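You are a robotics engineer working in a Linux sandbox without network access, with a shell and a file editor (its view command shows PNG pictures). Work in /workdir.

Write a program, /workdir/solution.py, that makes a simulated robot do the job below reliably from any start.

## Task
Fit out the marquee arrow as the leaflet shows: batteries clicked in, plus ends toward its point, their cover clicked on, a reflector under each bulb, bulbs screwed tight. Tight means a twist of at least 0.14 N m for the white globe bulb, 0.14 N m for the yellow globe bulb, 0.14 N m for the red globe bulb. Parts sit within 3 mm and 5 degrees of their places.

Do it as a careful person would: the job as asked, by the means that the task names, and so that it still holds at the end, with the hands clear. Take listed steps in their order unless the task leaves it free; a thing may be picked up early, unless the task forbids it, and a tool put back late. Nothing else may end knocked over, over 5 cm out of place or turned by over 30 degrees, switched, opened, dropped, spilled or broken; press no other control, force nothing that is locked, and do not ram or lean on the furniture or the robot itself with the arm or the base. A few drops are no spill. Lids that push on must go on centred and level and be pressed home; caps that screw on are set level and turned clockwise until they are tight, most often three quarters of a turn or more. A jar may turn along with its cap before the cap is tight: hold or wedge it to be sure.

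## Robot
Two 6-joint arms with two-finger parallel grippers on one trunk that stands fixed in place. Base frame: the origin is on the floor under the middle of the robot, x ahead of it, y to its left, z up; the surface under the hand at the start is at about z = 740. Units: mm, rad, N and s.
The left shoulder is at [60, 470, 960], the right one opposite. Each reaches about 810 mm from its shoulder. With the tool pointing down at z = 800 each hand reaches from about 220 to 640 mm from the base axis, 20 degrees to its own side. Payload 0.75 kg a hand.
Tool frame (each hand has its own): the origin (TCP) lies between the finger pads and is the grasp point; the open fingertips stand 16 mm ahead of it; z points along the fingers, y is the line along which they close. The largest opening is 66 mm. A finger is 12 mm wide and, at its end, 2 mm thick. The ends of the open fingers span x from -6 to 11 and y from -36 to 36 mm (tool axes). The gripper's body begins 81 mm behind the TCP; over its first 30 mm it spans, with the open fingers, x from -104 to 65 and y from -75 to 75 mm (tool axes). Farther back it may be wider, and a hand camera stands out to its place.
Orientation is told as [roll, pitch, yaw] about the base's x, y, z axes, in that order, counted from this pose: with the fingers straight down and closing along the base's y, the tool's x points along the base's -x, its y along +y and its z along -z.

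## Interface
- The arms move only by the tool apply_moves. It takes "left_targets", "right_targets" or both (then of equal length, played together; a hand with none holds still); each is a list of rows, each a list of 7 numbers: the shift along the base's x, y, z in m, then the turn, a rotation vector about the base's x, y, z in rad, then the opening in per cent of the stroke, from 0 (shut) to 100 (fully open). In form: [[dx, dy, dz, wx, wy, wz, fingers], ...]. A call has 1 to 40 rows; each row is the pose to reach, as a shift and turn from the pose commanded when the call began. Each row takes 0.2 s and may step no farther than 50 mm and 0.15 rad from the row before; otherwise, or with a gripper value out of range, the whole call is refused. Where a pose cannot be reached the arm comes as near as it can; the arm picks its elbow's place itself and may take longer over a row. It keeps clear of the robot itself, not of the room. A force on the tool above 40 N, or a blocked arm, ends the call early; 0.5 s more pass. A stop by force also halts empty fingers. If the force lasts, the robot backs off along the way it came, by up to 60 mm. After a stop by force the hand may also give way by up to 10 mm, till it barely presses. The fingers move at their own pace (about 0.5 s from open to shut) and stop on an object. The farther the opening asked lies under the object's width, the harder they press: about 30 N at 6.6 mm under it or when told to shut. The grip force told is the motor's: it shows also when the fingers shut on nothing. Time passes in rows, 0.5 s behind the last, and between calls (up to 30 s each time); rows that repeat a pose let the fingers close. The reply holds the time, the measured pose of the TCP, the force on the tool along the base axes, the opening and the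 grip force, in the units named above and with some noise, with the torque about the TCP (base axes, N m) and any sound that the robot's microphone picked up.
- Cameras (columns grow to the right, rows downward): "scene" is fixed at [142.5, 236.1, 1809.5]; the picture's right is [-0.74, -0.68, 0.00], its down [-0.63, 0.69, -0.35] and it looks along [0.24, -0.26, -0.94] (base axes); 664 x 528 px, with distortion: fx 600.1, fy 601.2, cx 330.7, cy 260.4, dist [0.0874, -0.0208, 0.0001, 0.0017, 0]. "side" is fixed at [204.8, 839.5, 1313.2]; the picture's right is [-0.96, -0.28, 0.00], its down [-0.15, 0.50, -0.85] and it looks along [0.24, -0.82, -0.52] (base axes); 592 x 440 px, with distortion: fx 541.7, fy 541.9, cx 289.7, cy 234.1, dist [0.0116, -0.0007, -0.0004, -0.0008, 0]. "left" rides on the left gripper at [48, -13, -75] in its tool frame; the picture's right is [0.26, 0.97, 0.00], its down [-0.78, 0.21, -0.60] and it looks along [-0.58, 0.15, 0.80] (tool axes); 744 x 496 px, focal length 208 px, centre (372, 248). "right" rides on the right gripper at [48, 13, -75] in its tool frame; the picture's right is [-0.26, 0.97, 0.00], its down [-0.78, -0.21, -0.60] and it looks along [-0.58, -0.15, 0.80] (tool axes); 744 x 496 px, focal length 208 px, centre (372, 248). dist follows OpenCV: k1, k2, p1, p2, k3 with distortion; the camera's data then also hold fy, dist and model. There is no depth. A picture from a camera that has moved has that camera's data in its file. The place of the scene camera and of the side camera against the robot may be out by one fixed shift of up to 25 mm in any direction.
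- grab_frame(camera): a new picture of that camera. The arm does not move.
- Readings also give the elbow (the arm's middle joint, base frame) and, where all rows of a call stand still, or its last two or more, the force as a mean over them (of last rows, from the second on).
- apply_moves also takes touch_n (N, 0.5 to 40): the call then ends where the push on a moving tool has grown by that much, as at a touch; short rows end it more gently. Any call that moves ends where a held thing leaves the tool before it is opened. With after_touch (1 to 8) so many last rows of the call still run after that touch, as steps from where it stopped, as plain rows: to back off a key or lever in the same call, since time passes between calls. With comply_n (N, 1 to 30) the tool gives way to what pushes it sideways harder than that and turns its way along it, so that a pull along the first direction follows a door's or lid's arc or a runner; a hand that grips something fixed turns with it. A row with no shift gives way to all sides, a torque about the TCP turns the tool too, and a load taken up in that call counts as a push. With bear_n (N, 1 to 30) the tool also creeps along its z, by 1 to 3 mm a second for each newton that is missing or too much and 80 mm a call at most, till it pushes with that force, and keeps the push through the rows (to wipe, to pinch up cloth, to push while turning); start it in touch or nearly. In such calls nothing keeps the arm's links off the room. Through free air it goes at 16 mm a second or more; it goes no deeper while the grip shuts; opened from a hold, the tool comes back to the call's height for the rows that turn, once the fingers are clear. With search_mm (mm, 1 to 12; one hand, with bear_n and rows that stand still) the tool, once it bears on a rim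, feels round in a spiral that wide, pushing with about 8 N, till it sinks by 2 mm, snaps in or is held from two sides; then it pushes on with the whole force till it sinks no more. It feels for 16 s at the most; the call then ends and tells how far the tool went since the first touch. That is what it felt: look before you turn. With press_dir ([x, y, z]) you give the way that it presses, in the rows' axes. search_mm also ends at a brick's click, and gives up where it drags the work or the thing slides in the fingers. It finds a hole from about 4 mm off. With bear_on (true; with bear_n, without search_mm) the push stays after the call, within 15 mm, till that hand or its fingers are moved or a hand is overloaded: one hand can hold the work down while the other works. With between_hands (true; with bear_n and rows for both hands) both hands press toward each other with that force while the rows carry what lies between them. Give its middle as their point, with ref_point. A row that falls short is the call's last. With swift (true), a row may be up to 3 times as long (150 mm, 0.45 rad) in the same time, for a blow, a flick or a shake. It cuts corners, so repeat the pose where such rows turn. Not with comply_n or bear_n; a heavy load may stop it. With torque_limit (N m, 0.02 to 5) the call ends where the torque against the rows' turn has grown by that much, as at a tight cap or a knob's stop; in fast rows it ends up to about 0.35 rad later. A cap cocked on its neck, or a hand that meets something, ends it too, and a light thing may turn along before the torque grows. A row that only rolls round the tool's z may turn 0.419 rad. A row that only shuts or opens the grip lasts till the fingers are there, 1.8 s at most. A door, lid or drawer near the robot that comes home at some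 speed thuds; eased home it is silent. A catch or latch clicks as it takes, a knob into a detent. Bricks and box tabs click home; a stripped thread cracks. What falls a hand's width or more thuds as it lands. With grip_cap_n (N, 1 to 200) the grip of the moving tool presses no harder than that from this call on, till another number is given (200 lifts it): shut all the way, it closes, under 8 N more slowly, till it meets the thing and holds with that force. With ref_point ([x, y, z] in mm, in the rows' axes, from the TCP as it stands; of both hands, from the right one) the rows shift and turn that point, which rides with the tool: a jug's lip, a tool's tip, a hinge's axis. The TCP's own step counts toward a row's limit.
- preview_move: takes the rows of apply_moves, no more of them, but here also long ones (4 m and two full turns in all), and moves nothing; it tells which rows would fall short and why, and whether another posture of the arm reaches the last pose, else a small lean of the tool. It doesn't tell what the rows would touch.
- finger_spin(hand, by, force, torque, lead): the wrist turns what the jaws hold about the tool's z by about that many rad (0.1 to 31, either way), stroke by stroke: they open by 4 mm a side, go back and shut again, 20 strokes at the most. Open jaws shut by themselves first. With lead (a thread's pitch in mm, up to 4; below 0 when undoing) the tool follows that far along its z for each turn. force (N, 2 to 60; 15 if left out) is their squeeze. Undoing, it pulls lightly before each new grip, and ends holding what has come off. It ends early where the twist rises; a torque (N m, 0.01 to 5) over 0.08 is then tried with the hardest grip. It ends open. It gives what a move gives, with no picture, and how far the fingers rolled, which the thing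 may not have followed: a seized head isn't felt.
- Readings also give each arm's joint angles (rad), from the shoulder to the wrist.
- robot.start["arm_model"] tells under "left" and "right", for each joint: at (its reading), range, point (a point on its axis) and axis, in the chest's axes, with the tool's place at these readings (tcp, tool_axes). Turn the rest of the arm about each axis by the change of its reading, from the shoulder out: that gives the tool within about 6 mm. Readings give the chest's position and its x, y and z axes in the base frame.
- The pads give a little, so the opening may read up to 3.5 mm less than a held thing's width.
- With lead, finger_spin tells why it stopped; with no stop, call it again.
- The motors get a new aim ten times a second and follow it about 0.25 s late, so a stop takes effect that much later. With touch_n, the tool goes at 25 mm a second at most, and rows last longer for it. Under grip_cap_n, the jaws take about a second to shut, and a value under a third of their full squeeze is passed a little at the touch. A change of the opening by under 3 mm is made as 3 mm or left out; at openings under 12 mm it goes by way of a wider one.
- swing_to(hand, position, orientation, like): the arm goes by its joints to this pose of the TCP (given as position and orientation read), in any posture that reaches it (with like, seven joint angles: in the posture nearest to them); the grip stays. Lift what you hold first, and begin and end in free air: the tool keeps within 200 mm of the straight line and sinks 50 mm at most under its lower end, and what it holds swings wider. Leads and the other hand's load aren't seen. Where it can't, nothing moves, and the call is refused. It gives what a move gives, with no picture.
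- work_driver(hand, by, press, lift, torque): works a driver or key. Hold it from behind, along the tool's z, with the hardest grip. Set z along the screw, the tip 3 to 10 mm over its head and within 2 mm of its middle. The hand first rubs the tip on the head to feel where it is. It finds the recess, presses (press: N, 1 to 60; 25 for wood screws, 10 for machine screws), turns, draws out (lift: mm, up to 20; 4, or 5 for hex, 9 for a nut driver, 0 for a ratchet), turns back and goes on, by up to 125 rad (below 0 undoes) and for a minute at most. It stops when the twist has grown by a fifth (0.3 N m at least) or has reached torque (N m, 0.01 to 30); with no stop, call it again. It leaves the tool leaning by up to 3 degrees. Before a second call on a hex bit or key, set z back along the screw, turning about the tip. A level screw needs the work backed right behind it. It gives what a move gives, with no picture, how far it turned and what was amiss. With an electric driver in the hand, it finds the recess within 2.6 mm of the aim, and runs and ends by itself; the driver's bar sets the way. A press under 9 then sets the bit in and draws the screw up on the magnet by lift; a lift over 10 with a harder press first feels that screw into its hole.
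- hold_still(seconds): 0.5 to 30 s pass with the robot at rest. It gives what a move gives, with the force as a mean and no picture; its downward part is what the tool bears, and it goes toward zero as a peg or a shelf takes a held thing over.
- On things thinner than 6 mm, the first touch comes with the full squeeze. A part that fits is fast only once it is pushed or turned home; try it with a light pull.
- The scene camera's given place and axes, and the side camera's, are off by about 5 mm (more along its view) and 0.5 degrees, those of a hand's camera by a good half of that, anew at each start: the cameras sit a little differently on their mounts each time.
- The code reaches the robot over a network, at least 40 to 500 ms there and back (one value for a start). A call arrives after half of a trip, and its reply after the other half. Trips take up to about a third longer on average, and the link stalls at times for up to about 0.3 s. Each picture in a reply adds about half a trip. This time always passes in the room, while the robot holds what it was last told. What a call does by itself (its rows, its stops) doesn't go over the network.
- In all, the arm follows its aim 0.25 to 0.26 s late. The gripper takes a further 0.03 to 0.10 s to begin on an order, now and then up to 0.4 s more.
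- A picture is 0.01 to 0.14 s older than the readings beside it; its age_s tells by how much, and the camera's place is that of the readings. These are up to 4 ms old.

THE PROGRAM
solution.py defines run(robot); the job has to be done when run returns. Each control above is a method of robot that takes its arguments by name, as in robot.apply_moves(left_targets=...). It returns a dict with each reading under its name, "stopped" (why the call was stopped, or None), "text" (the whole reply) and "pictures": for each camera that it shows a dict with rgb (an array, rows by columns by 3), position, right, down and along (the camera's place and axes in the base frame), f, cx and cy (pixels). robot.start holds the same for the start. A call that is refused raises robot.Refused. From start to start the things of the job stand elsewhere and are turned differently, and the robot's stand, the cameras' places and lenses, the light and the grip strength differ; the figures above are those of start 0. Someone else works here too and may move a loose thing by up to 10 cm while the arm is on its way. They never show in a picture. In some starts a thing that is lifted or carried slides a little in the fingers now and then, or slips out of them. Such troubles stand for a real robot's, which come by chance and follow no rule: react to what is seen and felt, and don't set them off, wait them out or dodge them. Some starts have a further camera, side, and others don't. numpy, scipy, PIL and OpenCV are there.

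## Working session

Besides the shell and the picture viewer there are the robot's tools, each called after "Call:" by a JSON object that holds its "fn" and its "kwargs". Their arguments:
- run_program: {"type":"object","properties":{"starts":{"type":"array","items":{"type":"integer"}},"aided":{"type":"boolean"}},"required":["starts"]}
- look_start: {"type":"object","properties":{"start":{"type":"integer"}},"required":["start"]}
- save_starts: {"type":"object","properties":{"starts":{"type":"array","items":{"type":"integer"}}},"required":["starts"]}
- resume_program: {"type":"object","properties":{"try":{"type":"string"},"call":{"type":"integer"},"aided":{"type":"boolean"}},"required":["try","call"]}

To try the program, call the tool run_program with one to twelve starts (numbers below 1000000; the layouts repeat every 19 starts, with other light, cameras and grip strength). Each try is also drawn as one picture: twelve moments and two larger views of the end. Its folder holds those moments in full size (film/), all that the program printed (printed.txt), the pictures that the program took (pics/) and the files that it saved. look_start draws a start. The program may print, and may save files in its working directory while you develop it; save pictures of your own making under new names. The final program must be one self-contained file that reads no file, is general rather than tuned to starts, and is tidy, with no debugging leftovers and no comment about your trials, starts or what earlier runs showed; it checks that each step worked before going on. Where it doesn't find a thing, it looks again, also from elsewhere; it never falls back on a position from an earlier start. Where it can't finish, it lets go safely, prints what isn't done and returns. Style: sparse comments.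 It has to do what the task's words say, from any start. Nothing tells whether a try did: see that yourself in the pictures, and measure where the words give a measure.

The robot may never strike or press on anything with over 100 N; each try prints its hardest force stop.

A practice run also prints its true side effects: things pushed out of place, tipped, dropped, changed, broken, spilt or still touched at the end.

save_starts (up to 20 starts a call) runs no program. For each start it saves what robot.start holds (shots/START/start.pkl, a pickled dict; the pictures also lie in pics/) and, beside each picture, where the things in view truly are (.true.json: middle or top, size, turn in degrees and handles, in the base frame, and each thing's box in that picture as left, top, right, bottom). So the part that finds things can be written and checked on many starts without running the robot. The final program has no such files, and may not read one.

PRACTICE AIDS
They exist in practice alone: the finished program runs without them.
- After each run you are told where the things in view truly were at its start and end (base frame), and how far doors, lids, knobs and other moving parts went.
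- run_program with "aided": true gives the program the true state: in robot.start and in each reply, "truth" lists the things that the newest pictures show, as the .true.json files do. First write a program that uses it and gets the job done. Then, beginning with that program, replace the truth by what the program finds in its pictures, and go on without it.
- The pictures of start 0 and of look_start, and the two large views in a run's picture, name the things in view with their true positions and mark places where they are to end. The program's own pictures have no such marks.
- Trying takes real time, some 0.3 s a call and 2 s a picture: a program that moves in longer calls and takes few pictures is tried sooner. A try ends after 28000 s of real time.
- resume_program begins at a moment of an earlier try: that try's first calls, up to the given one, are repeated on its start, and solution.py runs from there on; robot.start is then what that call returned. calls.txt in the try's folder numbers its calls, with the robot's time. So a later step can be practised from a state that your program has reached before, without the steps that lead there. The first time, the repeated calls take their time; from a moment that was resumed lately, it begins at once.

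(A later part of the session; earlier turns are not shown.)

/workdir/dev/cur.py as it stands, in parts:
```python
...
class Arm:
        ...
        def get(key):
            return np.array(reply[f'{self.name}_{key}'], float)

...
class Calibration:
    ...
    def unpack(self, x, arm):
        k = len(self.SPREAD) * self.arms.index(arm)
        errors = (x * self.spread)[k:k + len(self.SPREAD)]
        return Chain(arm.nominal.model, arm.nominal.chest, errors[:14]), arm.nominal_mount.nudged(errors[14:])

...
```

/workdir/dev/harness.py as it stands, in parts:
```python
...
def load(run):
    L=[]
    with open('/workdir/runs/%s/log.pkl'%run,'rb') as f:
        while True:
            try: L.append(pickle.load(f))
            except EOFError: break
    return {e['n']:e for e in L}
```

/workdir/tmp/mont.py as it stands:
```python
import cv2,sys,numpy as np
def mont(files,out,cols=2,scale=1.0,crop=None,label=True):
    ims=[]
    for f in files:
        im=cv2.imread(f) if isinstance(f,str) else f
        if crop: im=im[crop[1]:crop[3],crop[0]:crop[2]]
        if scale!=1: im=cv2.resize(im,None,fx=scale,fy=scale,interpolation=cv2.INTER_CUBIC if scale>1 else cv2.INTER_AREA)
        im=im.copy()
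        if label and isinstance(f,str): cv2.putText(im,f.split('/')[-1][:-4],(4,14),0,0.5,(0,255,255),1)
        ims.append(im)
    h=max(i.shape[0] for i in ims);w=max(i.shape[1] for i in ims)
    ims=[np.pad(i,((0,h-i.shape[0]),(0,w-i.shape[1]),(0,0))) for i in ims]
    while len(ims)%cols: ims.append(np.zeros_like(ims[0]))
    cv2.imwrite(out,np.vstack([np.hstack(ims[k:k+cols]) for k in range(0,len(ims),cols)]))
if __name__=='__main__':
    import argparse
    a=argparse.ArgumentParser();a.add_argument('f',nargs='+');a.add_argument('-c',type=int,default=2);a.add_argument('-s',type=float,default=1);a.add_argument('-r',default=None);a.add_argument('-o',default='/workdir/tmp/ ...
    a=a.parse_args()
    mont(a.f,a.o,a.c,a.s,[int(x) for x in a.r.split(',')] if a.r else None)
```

```bash
cd /workdir && W=190 ./trc 026_start25 | grep -v listed | grep -n "" | sed -n '/ck.*red/,$p' | head -130
```

```text
188:[321] checkpoint ('red', 4)
189:[321] route [[431, 29.69, 0.07], [381, -60.31, -0.58]] left (array([-27.22, 45.55, 25.]), 2.0000888986069337e-06) 17 17
190:[323] arrow [-0.68 0.73 0.18 0.97 -1.15 -1.31] 0.732 104
191:[326] pinch 2.7 [-0.53 -0.43 -0.35] TRUE [434, 30, 752] y4 t0
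192:[327] raise 6 3.02 [3.9 -4.5 -12.6]
193:[328] slid 6 [-0.74 0.69 4.19 0. 0.01 0.] [-8. 13.9 -6.1] [0.27 -0.21 0.12] 2.9
194:[334] scene arrow (array([379.04, -60.18, -0.58]), 0.6063829787234043) had [380.02 -59.58 -0.58] TRUE [382, -61, 752] y-34 t0
195:[336] globe [484.83 -202.97 784.27] from [-4.68 1.12 21.77] 0.917 33 TRUE [487, -204, 776] y74 t1
196:[336] axis [0.61 -0.14 0.78] 38.5 7.59
197:[338] globe [485. -203.36 785.1] from [0.17 -0.38 0.83] 0.75 27 TRUE [487, -204, 776] y74 t1
198:[338] axis [-0.96 0.19 0.18] 79.6 6.52
199:[341] globe [484.4 -203.37 784.11] from [-0.43 -0.4 -0.17] 0.944 34 TRUE [487, -204, 776] y74 t1
200:[341] axis [0.07 -0.13 0.99] 8.21 3.65
201:[344] globe [484.56 -203.75 783.83] from [-0.27 -0.78 -0.44] 0.917 33 TRUE [487, -204, 776] y74 t1
202:[344] axis [0.07 -0.13 0.99] 8.21 3.65
203:[344] grasp [484.83 -202.97 789.27] slant 2e-06 axis in hand [0. 0. -1.] True
204:[347] near [0.13 -0.35 0.4] 0.833 30
205:[350] settled [-0.88 -0.73 -1.02]
206:[351] gripped 36.9 12.8 [-0.39 0.28 -1.02]
207:[353] held [0.03 -0.07 4.84] [0. -0. -1.] moved [0.12 0.41 0.86 -0. 0. 0.] 0.826 19
208:[356] held [0.33 -0.15 4.31] [0. -0. -1.] moved [0.29 -0.08 -0.52 0. 0.06 0.] 0.792 19
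209:[356] arrow weak 0.493 99
210:[356] arrow [-0.34 -0.39 -0.6 0.69 -0.85 -3.37] 0.507 102
211:[358] held [0.24 0.02 2.99] [0. -0. -1.] moved [-0.09 0.17 -1.33 -0.01 0.01 -0.01] 0.826 19
212:[358] arrow weak 0.515 103
213:[358] arrow [0.09 -0.21 -0.08 -0.12 -0.91 0.38] 0.542 109
214:[362] peck 0 [-4.98 3.34 12.51] [2.7 -0.4 12.6]
215:[367] peck 1 [-4.45 1.87 12.04] [-2.1 0.1 13.6]
216:[372] peck 2 [-1.58 1.38 11.84] [0.7 1.9 12.3]
217:[374] TROUBLE the red is not between the fingers
218:[374] checkpoint trouble
219:[378] scene arrow (array([379.06, -60.35, -0.58]), 0.4015957446808511) had [378.8 -60.78 -0.59] TRUE [382, -61, 752] y-34 t0
220:[379] scene arrow (array([379.07, -60.45, -0.58]), 0.4175531914893617) had [379.06 -60.35 -0.58] TRUE [382, -61, 752] y-34 t0
221:[380] > heard: thud, thud
222:[391] globe [295.5 69.01 769.53] from [-1.62 13.29 11.03] 0.139 5 TRUE [-28, -1103, 22] y-57 t180
223:[391] TROUBLE the red is not where it was seen
224:[391] checkpoint trouble
225:[394] scene arrow (array([379.05, -60.44, -0.58]), 0.4095744680851064) had [379.07 -60.45 -0.58] TRUE [382, -61, 752] y-34 t0
226:[395] scene arrow (array([379.03, -60.4 , -0.58]), 0.4228723404255319) had [379.05 -60.44 -0.58] TRUE [382, -61, 752] y-34 t0
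227:[407] globe [431.56 21.69 764.] from [-12.61 4.27 5.5] 0 0 TRUE [-28, -1103, 22] y-57 t180
228:[407] TROUBLE the red is not where it was seen
229:[407] checkpoint trouble
230:[410] scene arrow (array([379.04, -60.43, -0.58]), 0.4175531914893617) had [379.03 -60.4 -0.58] TRUE [382, -61, 752] y-34 t0
231:[412] globe [452.21 -209.9 803.03] from [-3.49 0.16 19.03] 1 36 TRUE [454, -209, 794] y101 t7
232:[412] axis [0.23 0.12 -0.97] 165.1 5.8
233:[415] globe [451.86 -210.39 801.99] from [-0.35 -0.5 -1.04] 0.972 35 TRUE [454, -209, 794] y101 t7
234:[415] axis [0.39 -0.14 0.91] 24.5 3.72
235:[417] globe [452.17 -210.13 803.11] from [-0.04 -0.23 0.08] 1 36 TRUE [454, -209, 794] y101 t7
236:[417] axis [0.39 -0.14 0.91] 24.5 3.39
237:[420] globe [451.74 -209.77 802.49] from [-0.47 0.12 -0.54] 0.944 34 TRUE [454, -209, 794] y101 t7
238:[420] axis [0.09 0.39 0.92] 23.5 3.86
239:[420] grasp [452.21 -209.9 808.03] slant 2e-06 axis in hand [0. 0. -1.] True
240:[423] near [-0.19 0.12 0.12] 0.889 32
241:[425] settled [-0.38 -0.35 -1.16]
242:[426] gripped 37.1 12.7 [0.38 -0.41 -1.5]
243:[428] held [0.6 0.49 3.79] [0. -0. -1.] moved [0.64 -0.08 0.3 -0.01 0.03 -0.01] 0.875 21
244:[431] held [0.58 0.46 3.91] [0. -0. -1.] moved [-0.02 -0.03 0.12 -0. 0.04 -0.] 0.957 22
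245:[431] arrow weak 0.545 85
246:[431] arrow [-0.42 -1.19 0.56 -1.25 -1.65 1.14] 0.558 87
247:[433] held [0.52 0.38 4.05] [0. -0. -1.] moved [-0.06 -0.08 0.14 0.01 0.01 0.01] 0.87 20
248:[433] arrow weak 0.517 78
249:[433] arrow [0.23 0.07 0.47 -1.64 -1.41 -1.28] 0.517 78
250:[437] peck 0 [-0.04 0.4 11.1] [-1.1 1.3 5.5]
251:[442] peck 1 [0.16 1. 10.89] [-1.5 0. 7.]
252:[447] peck 2 [-0.39 0.52 10.78] [0.8 -0.2 6.3]
253:[449] held [0.5 0.46 3.78] [0. -0. -1.] moved [-0.02 0.09 -0.27 -0.01 0.03 -0.01] 0.826 19
254:[449] arrow weak 0.507 77
255:[449] arrow [0.07 0.11 0.56 -1.74 -1.21 0.45] 0.539 82
256:[453] peck 3 [-0.5 1.3 10.88] [-0.9 -1.7 6.7]
257:[458] peck 4 [-0.47 0.71 10.68] [0.4 -1.9 6.6]
258:[461] peck 5 [1.45 1.26 10.88] [-2.5 -3.7 6.2]
259:[463] held [0.47 0.37 3.75] [0. -0. -1.] moved [-0.03 -0.09 -0.02 -0.01 0.05 -0.01] 0.87 20
260:[463] arrow weak 0.51 78
261:[463] arrow [-0.06 0.45 0.35 -0.88 -0.33 0.39] 0.51 78
262:[467] peck 6 [0.34 1.44 10.76] [-0.6 -2.6 7.2]
263:[470] peck 7 [0.02 -0.73 11.18] [-1.2 -0.1 6.2]
264:[475] peck 8 [0.48 2.52 10.58] [0.5 1.3 5.6]
265:[477] held [0.45 0.35 3.59] [0. -0. -1.] moved [-0.03 -0.02 -0.16 -0.01 0.05 -0.01] 0.87 20
266:[477] arrow weak 0.494 76
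267:[477] arrow [0.12 -0.4 0.5 -0.92 -1.22 -0.32] 0.494 76
268:[479] peck 9 [-1.94 -0.1 11.07] [-2.3 -2.9 7.6]
269:[484] peck 10 [0.63 0.18 10.88] [1.7 2.2 7.6]
270:[488] peck 11 [-0.54 2.06 10.15] [-0.3 -0.1 5.7]
271:[491] turn 5.86 5.72 [-4.17 -0.52 -3.63] [2.5 2.7 1.9] [-0.06 0.13 0.07] 35.9
272:[497] arrow weak 0.447 72
273:[497] arrow [-0.23 0.15 0.65 -1.37 -1.51 1.01] 0.453 73
274:[497] regrip [-0.3 0.26 8.06] 0.889 32 TRUE [404, -130, 790] y81 t0
275:[504] turn 5.86 5.73 [0.08 0.14 -3.33] [-3. -3.6 4.7] [-0.02 -0.04 0.12] 36.6
276:[510] arrow weak 0.485 79
277:[510] arrow [-0.08 -0.18 0.46 -1.37 -0.89 -0.85] 0.512 84
278:[510] regrip [-0.25 0.25 5.58] 0.833 30 TRUE [404, -130, 787] y113 t0
279:[514] turn 5.86 5.72 [0.15 0.33 -2.89] [-2.7 -5. 2.1] [0.02 -0.16 0.14] 36.7
280:[520] arrow weak 0.403 64
281:[520] arrow [0.43 -0.05 0.51 -1.34 -0.83 0.34] 0.44 70
282:[520] TROUBLE the arrow is not where it was
283:[520] checkpoint trouble
284:[524] scene arrow (array([378.97, -60.38, -0.58]), 0.41081081081081083) had [378.67 -61.41 -0.58] TRUE [382, -61, 752] y-34 t0
285:[529] arrow weak 0.491 80
286:[529] arrow [-0.21 -0.99 0.41 -1.43 -0.76 0.17] 0.491 80
287:[529] regrip [-0.17 0.13 3.01] 0.917 33 TRUE [404, -130, 785] y146 t0
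288:[534] turn 5.86 5.72 [-0.21 0.23 -3.64] [6.3 6.7 -5.6] [-0.17 -0.22 0.11] 36.9
289:[540] arrow weak 0.497 78
290:[540] arrow [-0.03 0.26 0.1 -0.17 0.18 3.03] 0.529 83
291:[540] regrip [-0.16 -0.01 1.09] 0.944 34 TRUE [404, -130, 782] y178 t0
292:[544] stopped: stopped in row 15 (right hand): the torque grew by the amount asked; the commanded pose is now the measured one
293:[544] turn 5.86 1.74 [-0.86 -1.07 -1.86] [-0.8 0. -0.3] [0.04 0. -0.32] 36.7
294:[555] tighten [-0.43 -0.29 -0.14 0.02 0.23 0.24 0.27 0.28 0.26 0.26 0.27 0.4] 0.105 -1.04
295:[559] arrow [0.11 0.09 0.17 0.39 0.08 -3.03] 0.561 125
296:[559] seated yellow 3 [-0.27 0.26 -0.56 -0.04 0.04 0.04] 0.889 32 TRUE [404, -130, 781] y81 t0
297:[559] checkpoint ('yellow', 2)
298:[561] globe [578.26 -316.82 770.48] from [15.69 -9.86 -13.52] 0.222 8 TRUE [573, -320, 779] y101 t7
299:[561] TROUBLE the yellow is not where it was seen
300:[561] checkpoint trouble
301:[564] scene arrow (array([378.96, -60.31, -0.58]), 0.47297297297297297) had [378.85 -61.02 -0.58] TRUE [382, -61, 752] y-34 t0
302:[566] globe [571.88 -319.43 788.37] from [-6.67 3.8 25.87] 1 36 TRUE [573, -320, 779] y101 t7
303:[566] axis [0.18 0.43 0.88] 28 3.61
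304:[568] globe [571.7 -319.48 788.19] from [-0.18 -0.05 -0.18] 1 36 TRUE [573, -320, 779] y101 t7
305:[568] axis [0.18 0.43 0.88] 28 3.61
306:[571] globe [572.1 -319.93 787.87] from [0.22 -0.5 -0.51] 1 36 TRUE [573, -320, 779] y101 t7
307:[571] axis [-0.27 -0.12 0.95] 17.3 4.23
308:[574] globe [571.92 -319.51 787.55] from [0.03 -0.07 -0.82] 0.972 35 TRUE [573, -320, 779] y101 t7
309:[574] axis [-0.4 -0.02 0.91] 23.9 6.85
310:[574] grasp [571.88 -319.43 793.37] slant 2e-06 axis in hand [0. 0. -1.] True
311:[577] near [0.63 0.1 -1.1] 0.917 33
312:[578] settled [-0.24 -0.75 1.19]
313:[579] gripped 36.6 12.7 [-1.15 -0.78 -1.22]
314:[581] held [-0.72 0.23 3.98] [0. 0. -1.] moved [0.69 0.15 0.2 -0. -0.08 -0.01] 0.826 19
315:[584] held [-0.39 0.41 2.1] [0. 0. -1.] moved [0.33 0.18 -1.88 -0. 0.01 -0.] 0.957 22
316:[584] arrow [-0.16 -0.57 0.2 0.72 -2.1 -0.33] 0.705 136
317:[586] held [-0.28 0.4 1.89] [0. 0. -1.] moved [0.11 -0.01 -0.21 -0.01 0.01 -0.] 0.957 22
```

View /workdir/runs/026_start25/film.png

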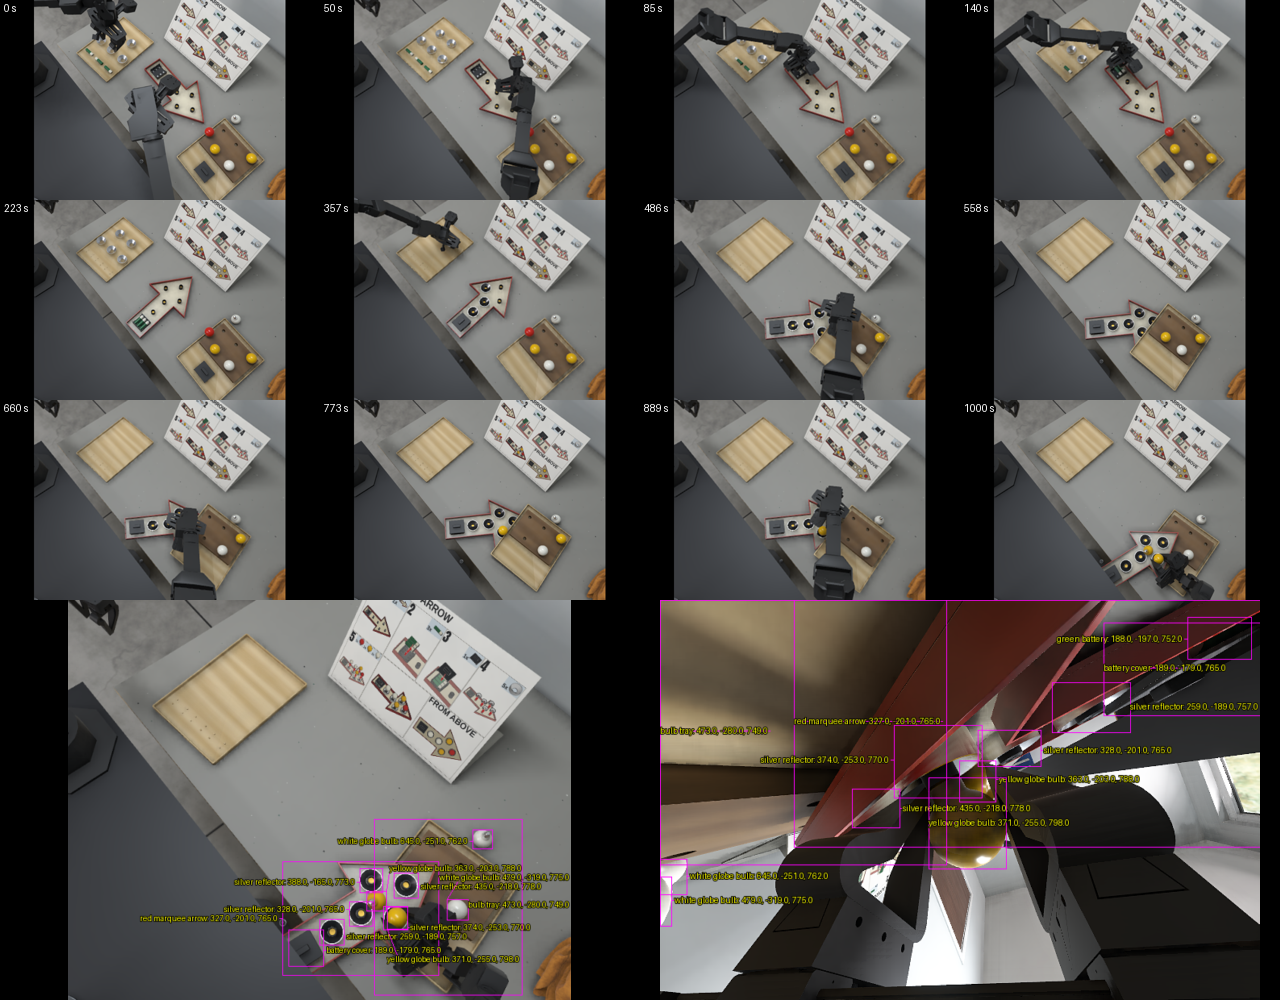

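```bash
cd /workdir && ls runs/026_start25/pics | sed -n '150,260p' | tr '\n' ' '; sed -n '345,376p' runs/026_start25/calls.txt | cut -c1-200; cat dev/off.py | head -80
```

```text
330_left.png 332_left.json 332_left.png 335_left.json 335_left.png 340_left.json 340_left.png 342_left.json 342_left.png 345_left.json 345_left.png 358_left.json 358_left.png 360_left.json 360_left.png 372_scene.json 372_scene.png 374_right.json 374_right.png 376_right.json 376_right.png 379_right.json 379_right.png 383_right.json 383_right.png 386_right.json 386_right.png 392_right.json 392_right.png 396_right.json 396_right.png 398_right.json 398_right.png 414_right.json 414_right.png 419_scene.json 419_scene.png 420_scene.json 420_scene.png 422_right.json 422_right.png 424_right.json 424_right.png 426_right.json 426_right.png 429_left.json 429_left.png 433_right.json 433_right.png 436_scene.json 436_scene.png 437_scene.json 437_scene.png 439_right.json 439_right.png 441_right.json 441_right.png 443_right.json 443_right.png 446_left.json 446_left.png 450_right.json 450_right.png 453_scene.json 453_scene.png 455_right.json 455_right.png 458_right.json 458_right.png 460_right.json 460_right.png 463_right.json 463_right.png 467_right.json 467_right.png 472_right.json 472_right.png 475_right.json 475_right.png 477_right.json 477_right.png 493_right.json 493_right.png 508_right.json 508_right.png 522_right.json 522_right.png 543_right.json 543_right.png 557_right.json 557_right.png 567_right.json 567_right.png 572_scene.json 572_scene.png 577_right.json 577_right.png 588_right.json 588_right.png 608_right.json 608_right.png 610_right.json 610_right.png 613_scene.json 613_scene.png 615_right.json 615_right.png 617_right.json 617_right.png 620_right.json 620_right.png 345 471.7 s apply_moves
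346 472.7 s apply_moves
347 472.8 s grab_frame
348 473.9 s apply_moves
349 474.8 s apply_moves
350 475.8 s apply_moves
351 477.6 s apply_moves
352 478.6 s apply_moves
353 478.7 s grab_frame
354 485.2 s apply_moves
355 486.2 s apply_moves
356 486.3 s grab_frame
357 488.5 s apply_moves
358 488.6 s grab_frame
359 490.3 s apply_moves
360 491.5 s apply_moves
361 492.7 s apply_moves
362 495.1 s apply_moves
363 496.1 s apply_moves
364 497.0 s apply_moves
365 498.0 s apply_moves
366 499.0 s apply_moves
367 500.4 s apply_moves
368 501.4 s apply_moves
369 502.4 s apply_moves
370 503.4 s apply_moves
371 504.4 s apply_moves
372 505.5 s apply_moves
373 506.5 s apply_moves
374 506.6 s grab_frame
375 507.7 s apply_moves
376 513.9 s apply_moves
import sys;sys.path.insert(0,'/workdir/dev');sys.path.insert(0,'/workdir/tmp')
from cur import *
import cur
from harness import load,unpack,Un
from mont import mont
np.set_printoptions(linewidth=220,suppress=True,precision=2)
class Fake:
    def __init__(s,L): s.start=unpack(L[min(L)]['r']);s.L=L
    def grab_frame(s,camera): return unpack(s.L[s.n]['r'])
def hand_view(fake,arm,n):
    k=max(k for k in fake.L if k<n and arm.name+'_position' in fake.L[k]['r']);arm.read(fake.L[k]['r']);fake.n=n;arm.robot=fake
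    return arm.look()
def pics(L,cam): return [n for n,e in L.items() if e['name']=='grab_frame' and e['kw']['camera']==cam]
def bgr(v): return v.rgb[...,::-1].clip(0,255).astype(np.uint8).copy()
def draw(v,model,pose,im=None,s=1,col=(0,255,0)):
    if im is None: im=cv2.resize(bgr(v),None,fx=s,fy=s,interpolation=cv2.INTER_CUBIC)
    for places,*_ in model(pose.inv(v.pose.p)):
        for uv in v.project(pose(places)): cv2.circle(im,tuple((((uv+.5)*s-.5)*8).round().astype(int)),6,col,-1,cv2.LINE_AA,3)
    return im
def ck(run,n): return Un(open(f'/workdir/runs/{run}/ck/{n}.pkl','rb')).load()
```

```bash
cd /workdir && cat > tmp/v.py <<'E'
from off import *
import sys
run=sys.argv[1]; ns=[int(a) for a in sys.argv[2:]]
L=load(run)
ims=[]
for n in ns:
    r=unpack(L[n]['r']); p=list(r['pictures'].values())[0]
    im=cv2.resize(p['rgb'][...,::-1].astype(np.uint8),(660,440)).copy()
    cv2.putText(im,str(n),(5,20),0,0.7,(0,255,0),2); ims.append(im)
while len(ims)%2: ims.append(ims[0]*0)
cv2.imwrite('/workdir/tmp/v.png',np.vstack([np.hstack(ims[i:i+2]) for i in range(0,len(ims),2)]))
E
./py tmp/v.py 026_start25 336 347 353 356 334 378; cat > tmp/f.py <<'E'
from off import *
import sys
L=load(sys.argv[1]); h=sys.argv[2]
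for n in range(int(sys.argv[3]),int(sys.argv[4])+1):
    r=L[n]['r']
    if h+'_position' in r: print(n,L[n]['name'],r[h+'_position'],r[h+'_wrist_force'],r[h+'_torque'],r[h+'_width'],r[h+'_grasp_force'],r.get('stopped'))
E
./py tmp/f.py 026_start25 right 344 376
```

```text
345 apply_moves [484.6, -204.4, 829.5] [-1.8, -1.6, 2.3] [0.01, -0.07, -0.11] 53.7 0.0 None
346 apply_moves [487.5, -206.0, 798.6] [0.7, 0.8, 1.2] [-0.02, 0.06, 0.05] 53.7 0.1 None
348 apply_moves [487.7, -206.3, 791.5] [1.2, -0.4, 2.6] [-0.01, 0.06, 0.02] 53.7 0.0 None
349 apply_moves [485.5, -206.5, 789.8] [-4.6, -3.1, 0.8] [-0.08, 0.07, -0.03] 53.7 0.1 None
350 apply_moves [486.7, -205.7, 790.0] [-6.0, -4.2, 1.0] [0.03, 0.02, 0.06] 53.7 0.0 None
351 apply_moves [487.2, -204.7, 790.0] [-5.5, -4.8, 0.8] [0.12, -0.06, 0.02] 36.9 12.8 None
352 apply_moves [485.8, -204.5, 815.0] [3.2, 1.4, -6.8] [0.06, -0.04, -0.09] 36.7 12.4 None
354 apply_moves [479.7, -131.6, 821.3] [-6.7, -9.2, 1.6] [-0.1, -0.02, -0.13] 36.7 12.2 None
355 apply_moves [479.7, -131.4, 821.3] [-5.8, -6.2, 0.9] [-0.18, 0.07, -0.08] 36.7 12.5 None
357 apply_moves [482.7, -126.5, 817.3] [5.3, -0.1, 6.7] [-0.15, -0.02, -0.09] 36.4 14.4 None
359 apply_moves [481.5, -125.3, 815.7] [1.1, -2.5, 10.6] [-0.02, -0.22, 0.01] 36.0 14.1 None
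360 apply_moves [477.9, -123.0, 813.6] [2.5, -0.8, 11.6] [-0.21, -0.22, 0.15] 34.9 14.3 None
361 apply_moves [477.8, -123.0, 813.4] [6.4, 1.6, 12.6] [-0.15, -0.17, -0.07] 34.9 14.1 None
362 apply_moves [472.7, -119.1, 807.2] [2.7, -0.4, 12.6] [-0.2, -0.03, -0.05] 33.8 15.6 None
363 apply_moves [468.8, -121.7, 807.4] [1.8, 1.9, -0.7] [0.06, -0.11, 0.07] 33.8 16.1 None
364 apply_moves [469.3, -121.3, 808.3] [-2.5, -2.9, -2.9] [-0.1, 0.0, 0.06] 33.8 16.2 None
365 apply_moves [471.1, -120.9, 807.4] [-9.8, -6.6, 7.4] [-0.05, 0.01, -0.18] 33.8 15.6 None
366 apply_moves [471.3, -120.9, 807.4] [8.8, 8.6, 0.0] [-0.09, 0.07, 0.08] 33.8 15.7 None
367 apply_moves [472.3, -120.6, 806.7] [-2.1, 0.1, 13.6] [-0.25, 0.04, -0.11] 33.8 15.4 None
368 apply_moves [472.6, -120.5, 806.7] [-7.5, -5.0, 8.0] [-0.11, -0.07, 0.08] 33.8 15.6 None
369 apply_moves [471.5, -122.1, 807.6] [8.7, 7.9, -2.6] [0.06, -0.06, 0.08] 33.8 15.2 None
370 apply_moves [471.8, -122.0, 806.9] [-9.2, -4.3, 5.9] [-0.04, -0.08, -0.1] 33.8 15.9 None
371 apply_moves [472.7, -122.2, 807.4] [-2.4, 0.1, -1.8] [0.07, -0.01, -0.03] 33.8 16.4 None
372 apply_moves [474.4, -122.6, 806.5] [0.7, 1.9, 12.3] [-0.28, 0.04, 0.04] 33.8 15.6 None
373 apply_moves [474.6, -123.3, 809.5] [-1.0, 0.7, -3.8] [0.05, -0.1, 0.06] 33.8 15.4 None
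375 apply_moves [476.3, -126.4, 837.8] [0.0, 0.8, -3.7] [0.06, 0.01, 0.1] 33.8 15.4 None
376 apply_moves [318.5, -461.8, 967.0] [5.7, 0.4, 0.6] [0.02, -0.05, 0.09] 33.8 15.7 None
```

View /workdir/tmp/v.png

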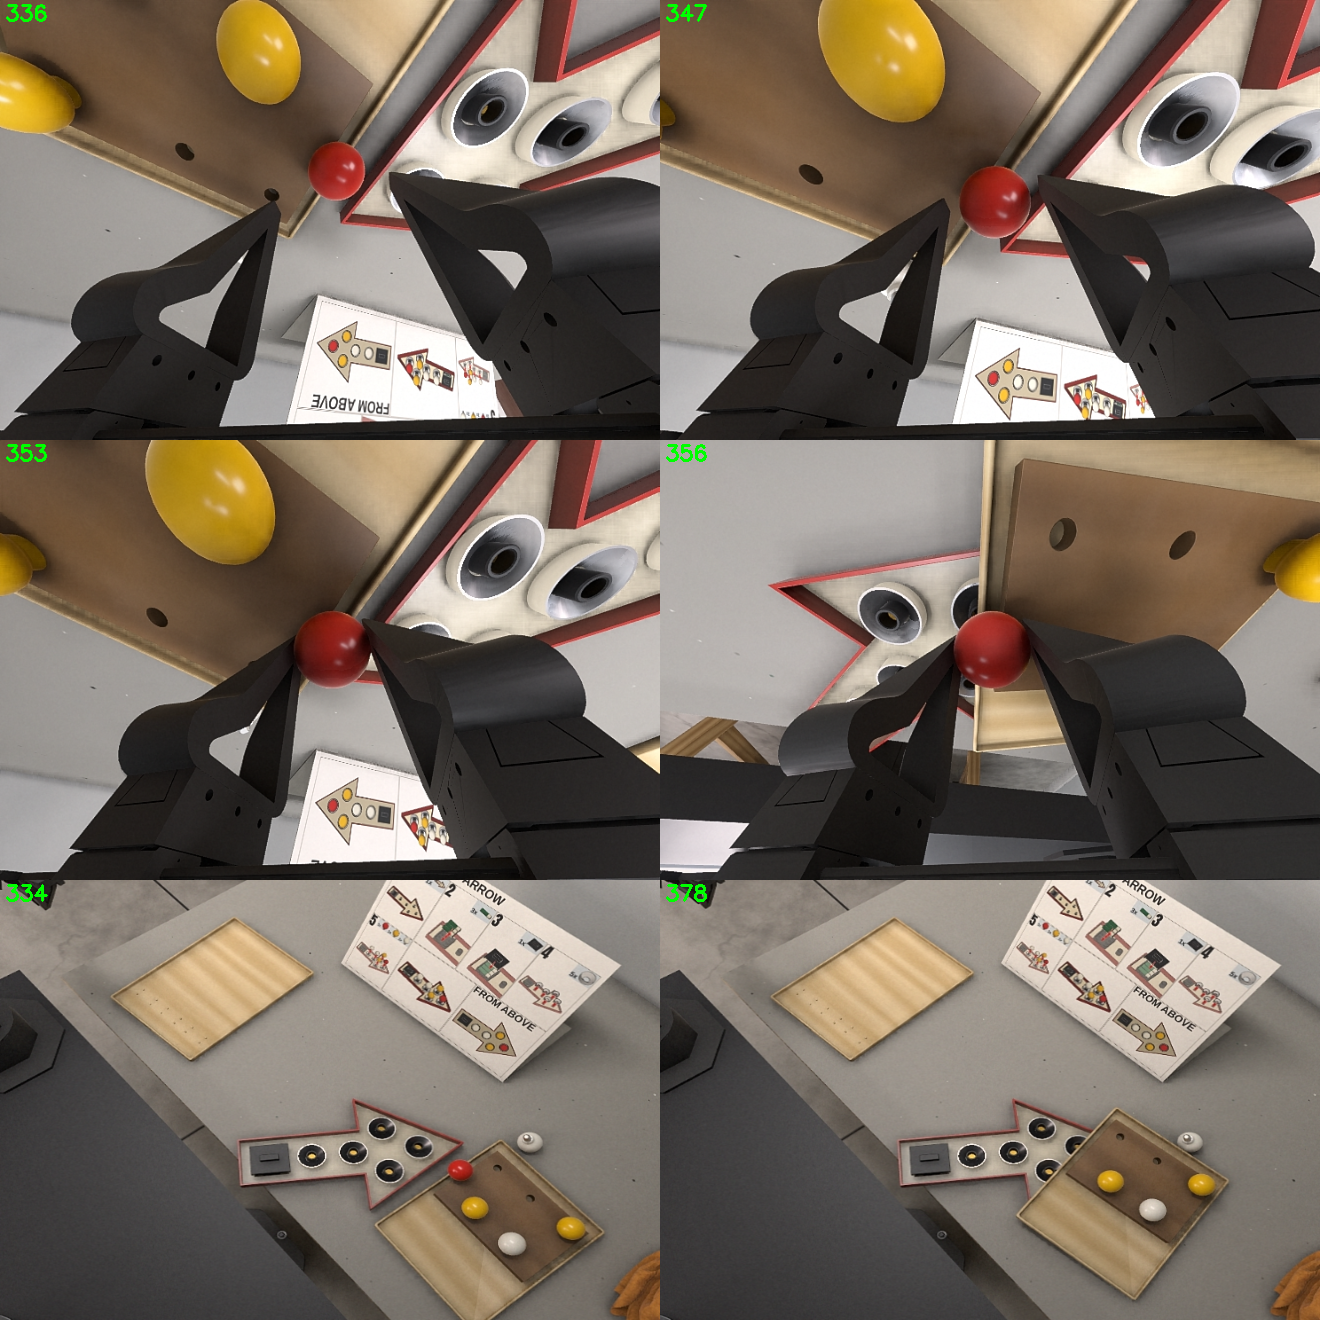

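```bash
cd /workdir && W=200 ./trc 026_start25 | grep -v listed | sed -n '318,$p' | head -50; echo; W=150 ./trc 025_start25 | grep -v listed | grep -A14 "checkpoint ('red" | head -30
```

```text
[586] arrow [-0.05 0.04 0.12 0.58 -1.92 -0.95] 0.688 108
[590] peck 0 [0.1 0.33 8.24] [0.5 -0.1 2.7]
[593] turn 5.86 5.72 [-1.29 -0.75 -5.13] [0.8 1. -2.4] [0.08 -0.18 0.07] 35.9
[599] arrow [0.36 -0.15 0. 0.98 -2.31 1.13] 0.694 111
[599] regrip [-0.82 -0.06 12.19] 0.212 7 TRUE [420, -93, 772] y-28 t156
[599] TROUBLE the bulb is not in its socket
[599] checkpoint trouble
[603] scene arrow (array([378.95, -60.33, -0.58]), 0.47297297297297297) had [379.11 -60.99 -0.58] TRUE [382, -61, 752] y-34 t0
[604] scene arrow (array([379.03, -60.41, -0.59]), 0.46756756756756757) had [378.95 -60.33 -0.58] TRUE [382, -61, 752] y-34 t0
[608] globe [400.95 -129.36 790.31] from [3.09 -19.29 31.81] 0.972 35 TRUE [404, -130, 781] y81 t0
[608] axis [-0.23 -0.97 -0.03] 91.9 7.04
[610] globe [400.63 -129.47 790.03] from [-0.32 -0.11 -0.28] 0.889 32 TRUE [404, -130, 781] y81 t0
[610] axis [-0.36 0.57 0.74] 42.5 6.2
[612] globe [400.9 -129.8 790.11] from [-0.05 -0.44 -0.2] 0.917 33 TRUE [404, -130, 781] y81 t0
[612] axis [-0.28 -0.96 -0.01] 90.4 3.71
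[615] globe [401.14 -129.56 789.75] from [0.19 -0.2 -0.56] 0.861 31 TRUE [404, -130, 781] y81 t0
[615] axis [0.02 -0.21 0.98] 12.4 3.67
[615] grasp [400.95 -129.36 795.31] slant 2e-06 axis in hand [0. 0. -1.] True
[618] near [0.2 0.17 -0.38] 0.833 30
[619] settled [-0.42 -0.65 -0.7]
[620] gripped 37.1 12.6 [-0.62 -0.46 -1.21]
[622] held [-0.27 -0.1 3.88] [0. -0. -1.] moved [0.5 0. 0.09 -0. -0.01 -0.] 0.917 22
[625] held [-0.98 -0.46 2.09] [0. -0. -1.] moved [-0.71 -0.36 -1.78 0. -0.04 -0.] 0.952 20
[625] arrow weak 0.0315 7
[625] arrow [10.89 6.99 0.2 -0.22 -0.38 -76.09] 0.0349 8
[625] TROUBLE the arrow is not where it was
[625] checkpoint trouble
[627] stopped: stopped in row 4 (right hand): the force on the tool passed its limit at 40 N (the readings are from after the stop); the commanded pose is now the measured one
[627] TROUBLE stopped in row 4 (right hand): the force on the tool passed its limit at 40 N (the readings are from after the stop); the commanded pose is now the measured one
[627] checkpoint trouble
[628] put down [359.58 -246.26 769.3] 0.954 [0.09 -0.81 0.58] 1 -3
[629] stopped: stopped in row 4 (right hand): the force on the tool passed its limit at 40 N (the readings are from after the stop); the commanded pose is now the measured one
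[629] TROUBLE stopped in row 4 (right hand): the force on the tool passed its limit at 40 N (the readings are from after the stop); the commanded pose is now the measured one
[629] checkpoint trouble
[631] stopped: stopped in row 4 (right hand): the force on the tool passed its limit at 40 N (the readings are from after the stop); the commanded pose is now the measured one
[631] TROUBLE stopped in row 4 (right hand): the force on the tool passed its limit at 40 N (the readings are from after the stop); the commanded pose is now the measured one
[631] checkpoint trouble
[632] put down [359.58 -246.26 769.3] 0.954 [0.09 -0.81 0.58] 1 -3
[633] stopped: stopped in row 3 (right hand): the force on the tool passed its limit at 40 N (the readings are from after the stop); the commanded pose is now the measured one
[633] TROUBLE stopped in row 3 (right hand): the force on the tool passed its limit at 40 N (the readings are from after the stop); the commanded pose is now the measured one
[633] checkpoint trouble
[635] stopped: stopped in row 2 (right hand): the force on the tool passed its limit at 40 N (the readings are from after the stop); the commanded pose is now the measured one
[635] TROUBLE stopped in row 2 (right hand): the force on the tool passed its limit at 40 N (the readings are from after the stop); the commanded pose is now the measured one
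[635] checkpoint trouble
[636] put down [359.58 -246.26 769.3] 0.954 [0.09 -0.81 0.58] 1 -3
[638] stopped: stopped in row 4 (right hand): the force on the tool passed its limit at 44 N (the readings are from after the stop); the commanded pose is now the measured one
[638] TROUBLE stopped in row 4 (right hand): the force on the tool passed its limit at 44 N (the readings are from after the stop); the commanded pose is now the measured one
[638] checkpoint trouble
[638] GAVE UP stopped in row 4 (right hand): the force on the tool passed its limit at 44 N (the readings are from after the stop); the commanded pose is now the measured one [('yellow', 2), ('white',
[638] put down [359.58 -248.26 769.3] 0.954 [0.09 -0.81 0.58] 1 0
```

```bash
cd /workdir && W=200 ./trc 026_start29 | grep -v listed | grep -n -B14 -A3 TROUBLE | cut -c1-200 | head -150
```

```text
105-[204] held [6.13 0.3 25.77] [-0.13 -0.01 -0.99] moved [0.29 -0.18 -0.5 -9.2 -27.23 -1.4] 0.923 36
106-[206] held [5.24 0.33 26.01] [-0.16 -0.03 -0.99] moved [-0.88 0.02 0.24 -16.43 27.95 -3.37] 0.651 28
107-[206] arrow [0.82 0.4 -0.24 -0.74 1.15 -1.92] 0.763 116
108-[208] held [5.36 0.23 25.55] [-0.17 -0.03 -0.99] moved [0.12 -0.09 -0.46 2.64 9.64 -0.78] 0.745 35
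109-[208] arrow [-0.03 0.01 -0.34 -0.02 1.03 0.04] 0.731 114
110-[212] peck 0 [-0.46 1.34 5.51] [0.5 2.3 2.6]
111-[213] press 4 [-0.4 -1.25 5.51] [-4.9 -9.6 2.2] False
112-[214] press 8 [0.13 -0.87 3.51] [1.8 -0.8 3.3] False
113-[215] press 12 [0.25 -0.87 2.23] [0.1 0.2 8.4] False
114-[216] press 16 [0.34 -0.86 2.04] [1.6 -0.2 12.9] False
115-[217] > heard: snap
116-[217] press 20 [0.68 -0.54 0.79] [1.6 0.2 14.9] True
117-[220] checkpoint ('reflector', 0)
118-[223] inspect reflector [513. 448.83 761.] [0. 0. 1.] from [1.25 5. 17.] 0 0 TRUE [484, 435, 752] y88 t0
119:[223] TROUBLE the reflector is not where it was seen
120-[223] checkpoint trouble
121-[226] scene arrow (array([521.97, 26.45, 0.17]), 0.7857142857142857) had [522.9 26.94 0.16] TRUE [524, 26, 752] y10 t0
122-[228] inspect reflector [483.63 434.48 742.97] [-0. -0. 1.] from [1.87 -1.35 -1.03] 1 54 TRUE [484, 435, 752] y88 t0
--
195-[349] seated reflector 3 [-0.49 -0.4 -2.37 8.75 46.53 0.23] 0.556 40 TRUE [397, -17, 753] y-35 t0
196-[349] checkpoint ('reflector', 4)
197-[349] route [[448.58, 30.76, -1.75], [448.58, 30.76, -2.01]] left (array([-1.8 , -45.55, 25.]), 2.0000888986069337e-06) 5 5
198-[351] arrow [0.4 0.12 0.03 -0.28 0.19 -1.02] 0.819 163
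199-[354] pinch 2.9 [0.43 0.5 1.23] TRUE [450, 31, 752] y-100 t0
200-[355] raise 6 2.4 [7. -8.7 -12.]
201-[356] slid 6 [2.85 4.12 2.58 0.01 0.01 0.02] [8.4 -10.3 -10.] [0.3 0.17 0.4] 2.9
202-[362] scene arrow (array([451.03, 36.4 , -1.98]), 0.7303664921465969) had [451.61 35.92 -1.99] TRUE [453, 37, 752] y-113 t0
203-[364] inspect reflector [606.49 323.41 743.47] [0.01 -0. 1.] from [0.8 -0.5 -0.53] 0.981 53 TRUE [607, 323, 752] y90 t0
204-[364] grasp [605.47 323.76 767.77] slant 0.444 axis in hand [-0.43 -0. -0.9] True
205-[367] near [0.27 -0.54 0.17] 0.926 50
206-[370] settled [-0.04 -0.3 0.53]
207-[371] gripped 46.5 10.1 [0.96 -0.01 2.13]
208-[373] held [11.41 -0.01 23.84] [-0.44 0. -0.9] moved [0. 0.34 0. 0. 0. 0.] 0 0
209:[373] TROUBLE the reflector is not seen in the hand
210-[373] checkpoint trouble
211-[374] stopped: stopped in row 1 (left hand): the held thing left the tool; the commanded pose is now the measured one
212:[374] TROUBLE stopped in row 1 (left hand): the held thing left the tool; the commanded pose is now the measured one
213-[374] checkpoint trouble
214-[377] scene arrow (array([451.15, 36.46, -1.98]), 0.7015706806282722) had [451.03 36.4 -1.98] TRUE [453, 37, 752] y-113 t0
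215-[379] inspect reflector [609.81 322.46 743.28] [0. -0. 1.] from [0.13 -1.46 -0.72] 0.963 52 TRUE [610, 323, 752] y84 t0
--
325-[647] turn 5.86 5.72 [-1.56 -1.65 -4.23] [-4.3 -8. 5.1] [-0.04 0.07 0.11] 36.7
326-[653] arrow [-1.65 -1.87 0. 2.29 0.09 0.14] 0.743 110
327-[653] regrip [-0.12 0.06 6.23] 0.941 32 TRUE [406, -21, 787] y-41 t0
328-[660] turn 5.86 5.72 [-1.17 -2.1 -5.32] [2.4 5.2 -7.9] [0.14 -0.03 0.13] 36.4
329-[666] arrow [-1.06 -2.06 0.11 2.3 -0.44 -4.54] 0.742 112
330-[666] regrip [-0.1 0. 3.56] 0.861 31 TRUE [405, -23, 785] y-10 t0
331-[673] turn 5.86 5.73 [-0.32 0.02 -3.39] [2. 0.9 4.3] [0.07 0.04 0.12] 35.9
332-[681] arrow [0.18 0.05 0.21 2.33 -0.05 -0.24] 0.786 125
333-[681] regrip [0.03 0.07 1.1] 1 36 TRUE [405, -23, 782] y22 t0
334-[686] stopped: stopped in row 16 (right hand): the torque grew by the amount asked; the commanded pose is now the measured one
335-[686] turn 5.86 2.03 [-1.23 0.31 -1.5] [0.8 0.9 1.8] [-0.06 0.06 -0.37] 36.9
336-[696] tighten [-0.49 -0.3 -0.02 0.2 0.21 0.2 0.23 0.26 0.22 0.22 0.39] 0.12 -0.793
337-[700] arrow weak 0.0559 9
338-[700] arrow [4.6 0.66 0.24 0.07 -0.15 -179.85] 0.101 15
339:[700] TROUBLE the arrow is not where it was
340-[700] checkpoint trouble
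341-[703] scene arrow (array([402.99, -19.82, -2.3]), 0.7301136363636364) had [404.66 -20.11 -2.02] TRUE [405, -19, 752] y-132 t0
342-[708] arrow [0.44 1.21 0.06 1.65 -0.28 -2.93] 0.815 101
--
356-[741] route [[479.2, -1.04, -0.23], [469.2, -11.04, 0.03]] left (array([-52.63, 45.55, 25.]), 2.0000888986069337e-06) 5 5
357-[743] arrow [0.05 0.52 0.13 0.37 -0.28 -3.13] 0.607 74
358-[746] pinch 2.9 [1.18 -0.48 1.51] TRUE [481, 0, 752] y-13 t0
359-[747] raise 6 4 [7.8 -8.7 -13.3]
360-[748] slid 6 [-3.91 -2.85 5.93 -0. 0. -0.01] [-7. 9.5 -3.9] [0.26 -0.02 -0.28] 2.9
361-[754] scene arrow (array([463.94, -15.76, 0.01]), 0.6991404011461319) had [464.65 -14.65 0.02] TRUE [466, -15, 752] y1 t1
362-[756] globe [529.95 -147.97 753.51] from [3.49 -6.07 -4.99] 0.861 31 TRUE [532, -148, 762] y93 t180
363-[756] axis [-0.01 -0.02 -1.] 178.7 8.95
364-[758] globe [529.85 -147.96 753.71] from [-0.09 0.01 0.2] 0.917 33 TRUE [532, -148, 762] y93 t180
365-[758] axis [0.12 -0.04 -0.99] 172.9 14.6
366-[758] grasp [531.32 -150.33 757.66] slant 0.58 axis in hand [-0.63 0.08 0.77] False
367-[762] near [-0.05 -0.26 -0.48] 0.741 40
368-[764] settled [-0.29 -0.26 -0.88]
369-[765] gripped 33.5 12.6 [0.48 -0.57 -0.52]
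370:[766] TROUBLE the fingers missed the white
371-[766] checkpoint trouble
372-[769] scene arrow (array([463.95, -15.81, 0.01]), 0.7249283667621776) had [463.94 -15.76 0.01] TRUE [466, -15, 752] y1 t1
373-[771] globe [538.21 -160.85 758.42] from [1.54 -2.22 -0.08] 0.917 33 TRUE [537, -154, 755] y59 t69
--
401-[850] tighten [-0.43 -0.34 -0.06 0.2 0.18 0.21 0.17 0.22 0.21 0.17 0.24 0.18] 0.115 -2.07
402-[854] arrow [-0.41 0.16 -0.91 -0.65 -4.83 -4.76] 0.691 94
403-[854] regrip [-0.75 -0.19 0.41] 0.972 35 TRUE [397, -16, 780] y179 t1
404-[859] stopped: stopped in row 3 (right hand): the torque grew by the amount asked; the commanded pose is now the measured one
405-[859] turn 5.86 0.0695 [-0.39 0.26 -0.17] [-3.6 -4.2 0.1] [-0.05 -0.16 -0.35] 37.2
406-[870] tighten [-0.46 -0.15 -0.04 0.14 0.24 0.16 0.26 0.26 0.23 0.26 0.23 0.29] 0.115 -2.66
407-[874] arrow [0.15 -0.09 -0.96 1.09 -2.97 -9.09] 0.682 88
408-[874] seated white 0 [-0.94 -0.09 0.41 0. 0.01 -0.] 1 36 TRUE [397, -15, 780] y175 t1
409-[874] checkpoint home
410-[874] route [[464.44, -14.64, 0], [564.44, 35.36, -1.57]] left (array([-188.65, 23.9 , 25.]), 2.0000888986069337e-06) 31 31
411-[878] arrow [0.7 -0.88 -0.72 1.39 -0.71 -0.09] 0.736 95
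412-[881] pinch 2.9 [-0.74 -0.98 0.77] TRUE [466, -15, 752] y0 t1
413-[882] stopped: stopped in row 14 (left hand): the arm was blocked; the commanded pose is now the measured one
414-[882] slid -1.5 [-288.54 -139.94 1.02 -0. 0.03 0.91] [-0.7 1.4 -0.4] [-0.21 -0.16 0.38] 6.5
415:[885] TROUBLE stopped in row 14 (left hand): the arm was blocked; the commanded pose is now the measured one
416-[885] checkpoint trouble
417-[888] scene arrow (array([466.19, -5.33, -0.36]), 0.708092485549133) had [433.93 -49.55 -0.66] TRUE [468, -5, 752] y-20 t1
418-[888] route [[466.19, -5.33, -0.36], [566.19, 34.67, -1.53]] left (array([-188.65, -34.49, 24.9]), 0.3000000000064664) 25 25
419-[890] arrow [0.2 -0.52 -0.05 -2.87 -4.5 -0.25] 0.703 121
420-[894] pinch 2.9 [0.25 -0.37 -0.14] TRUE [468, -5, 752] y-20 t1
421-[895] stopped: stopped in row 10 (left hand): the arm was blocked; the commanded pose is now the measured one
422-[895] slid -1.5 [-248.54 -148.71 1.43 -0.02 0.05 0.72] [-1.7 5.7 -0.6] [-0.03 0.06 0.34] 7
423:[898] TROUBLE stopped in row 10 (left hand): the arm was blocked; the commanded pose is now the measured one
424-[898] checkpoint trouble
425-[901] scene arrow (array([452.49, 1.12, -0.51]), 0.5982658959537572) had [429.57 -40.98 -0.81] TRUE [454, 1, 752] y-29 t1
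426-[901] route [[452.49, 1.12, -0.51], [572.49, 31.12, -1.55]] left (array([-188.65, -19.14, 25.]), 2.0000888986069337e-06) 24 24
427-[903] arrow [0.51 0.09 -0.04 -0.87 -1.64 3.48] 0.617 82
428-[906] pinch 2.9 [0.12 1.66 -0.08] TRUE [453, 1, 752] y-29 t1
429-[907] stopped: stopped in row 9 (left hand): the arm was blocked; the commanded pose is now the measured one
430-[907] slid -1.5 [-267.16 -123.39 1.16 -0. 0.03 0.69] [0.9 -1. 0.2] [0.02 0.02 0.35] 6.8
431:[910] TROUBLE stopped in row 9 (left hand): the arm was blocked; the commanded pose is now the measured one
432-[910] checkpoint trouble
433-[913] scene arrow (array([447.39, 1.93, -0.54]), 0.6213872832369942) had [420.08 -36.08 -0.86] TRUE [449, 2, 752] y-31 t1
434-[913] route [[447.39, 1.93, -0.54], [557.39, 31.93, -1.59]] left (array([-188.65, -8.38, 25.]), 2.0000888986069337e-06) 23 23
435-[915] arrow [0.5 0.03 -0.04 -0.04 -2.79 -5.49] 0.562 72
436-[918] pinch 2.9 [0.05 0.52 -0.1] TRUE [449, 3, 752] y-31 t1
437-[919] stopped: stopped in row 8 (left hand): the arm was blocked; the commanded pose is now the measured one
438-[919] slid -1.5 [-265.41 -116.49 0.87 0. 0.02 0.69] [-0.6 1. 0.] [-0.16 -0.1 0.41] 7
439:[922] TROUBLE stopped in row 8 (left hand): the arm was blocked; the commanded pose is now the measured one
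440-[922] checkpoint trouble
441-[925] scene arrow (array([446.41, 3.07, -0.56]), 0.630057803468208) had [410.88 -37.97 -0.89] TRUE [448, 3, 752] y-32 t1
442-[925] route [[446.41, 3.07, -0.56], [566.41, 33.07, -1.6]] left (array([-188.65, -29.9 , 25.]), 2.0000888986069337e-06) 24 24
443-[927] arrow [0.05 -0.93 -0.27 -7.66 -7. -0.4] 0.7 119
444-[931] pinch 2.9 [0.47 0.56 0.61] TRUE [448, 3, 752] y-32 t1
445-[932] stopped: stopped in row 9 (left hand): the arm was blocked; the commanded pose is now the measured one
446-[932] slid -1.5 [-266.45 -127.67 0.67 0. 0.02 0.68] [0. -0.3 1.1] [-0.02 0.01 0.42] 7
447:[935] TROUBLE stopped in row 9 (left hand): the arm was blocked; the commanded pose is now the measured one
448-[935] checkpoint trouble
449-[938] scene arrow (array([442.82, 3.74, -0.58]), 0.6184971098265896) had [413.11 -38.78 -0.93] TRUE [445, 4, 752] y-33 t1
450-[938] route [[442.82, 3.74, -0.58], [562.82, 33.74, -1.62]] left (array([-188.65, -29.9 , 25.]), 2.0000888986069337e-06) 24 24
451-[940] arrow [0.7 -0.66 -0.18 -7.7 -5.29 -8.69] 0.724 118
452-[947] pinch 2.9 [-0.49 -2.13 1.01] TRUE [445, 4, 752] y-33 t1
453-[948] stopped: stopped in row 9 (left hand): the arm was blocked; the commanded pose is now the measured one
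454-[948] slid -1.5 [-263.31 -124.3 -1.13 0.01 0.01 0.66] [-1.4 0.9 0.1] [-0.23 -0.12 0.42] 7.5
455:[951] TROUBLE stopped in row 9 (left hand): the arm was blocked; the commanded pose is now the measured one
456-[951] checkpoint trouble
457-[954] scene arrow (array([441.23, 4.31, -0.59]), 0.6791907514450867) had [410.13 -37.46 -0.97] TRUE [443, 5, 752] y-34 t1
458-[954] route [[441.23, 4.31, -0.59], [571.23, 34.31, -1.64]] left (array([-188.65, -29.9 , 25.]), 2.0000888986069337e-06) 24 24
459-[956] arrow [0.6 -0.63 -0.4 -8.3 -5.29 -8.13] 0.673 107
460-[963] pinch 2.9 [-1.33 -5.65 2.21] TRUE [444, 4, 752] y-33 t1
461-[964] stopped: stopped in row 9 (left hand): the arm was blocked; the commanded pose is now the measured one
462-[964] slid -1.5 [-270.3 -123.14 -0.94 0.02 0.03 0.67] [0.6 0.9 1.7] [-0.15 -0.08 0.42] 7.8
463:[967] TROUBLE stopped in row 9 (left hand): the arm was blocked; the commanded pose is now the measured one
464-[967] checkpoint trouble
465-[970] scene arrow (array([440.9 , 3.93, -0.59]), 0.6358381502890174) had [412.41 -33.05 -0.96] TRUE [443, 4, 752] y-34 t1
466-[970] route [[440.9, 3.93, -0.59], [570.9, 33.93, -1.64]] left (array([-167. , -45.55, 25.]), 2.0000888986069337e-06) 24 24
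467-[972] arrow [0.06 -0.08 0.09 -1.46 -1.23 -5.91] 0.735 100
468-[977] pinch 2.9 [-0.83 0.36 -1.07] TRUE [443, 4, 752] y-34 t1
469-[978] stopped: stopped in row 8 (left hand): the arm was blocked; the commanded pose is now the measured one
470-[978] slid -1.5 [-261.92 -137.94 1.09 -0.03 0.03 0.7] [-1.1 0.3 -1.9] [0.14 -0.22 0.36] 6.8
471:[981] TROUBLE stopped in row 8 (left hand): the arm was blocked; the commanded pose is now the measured one
```

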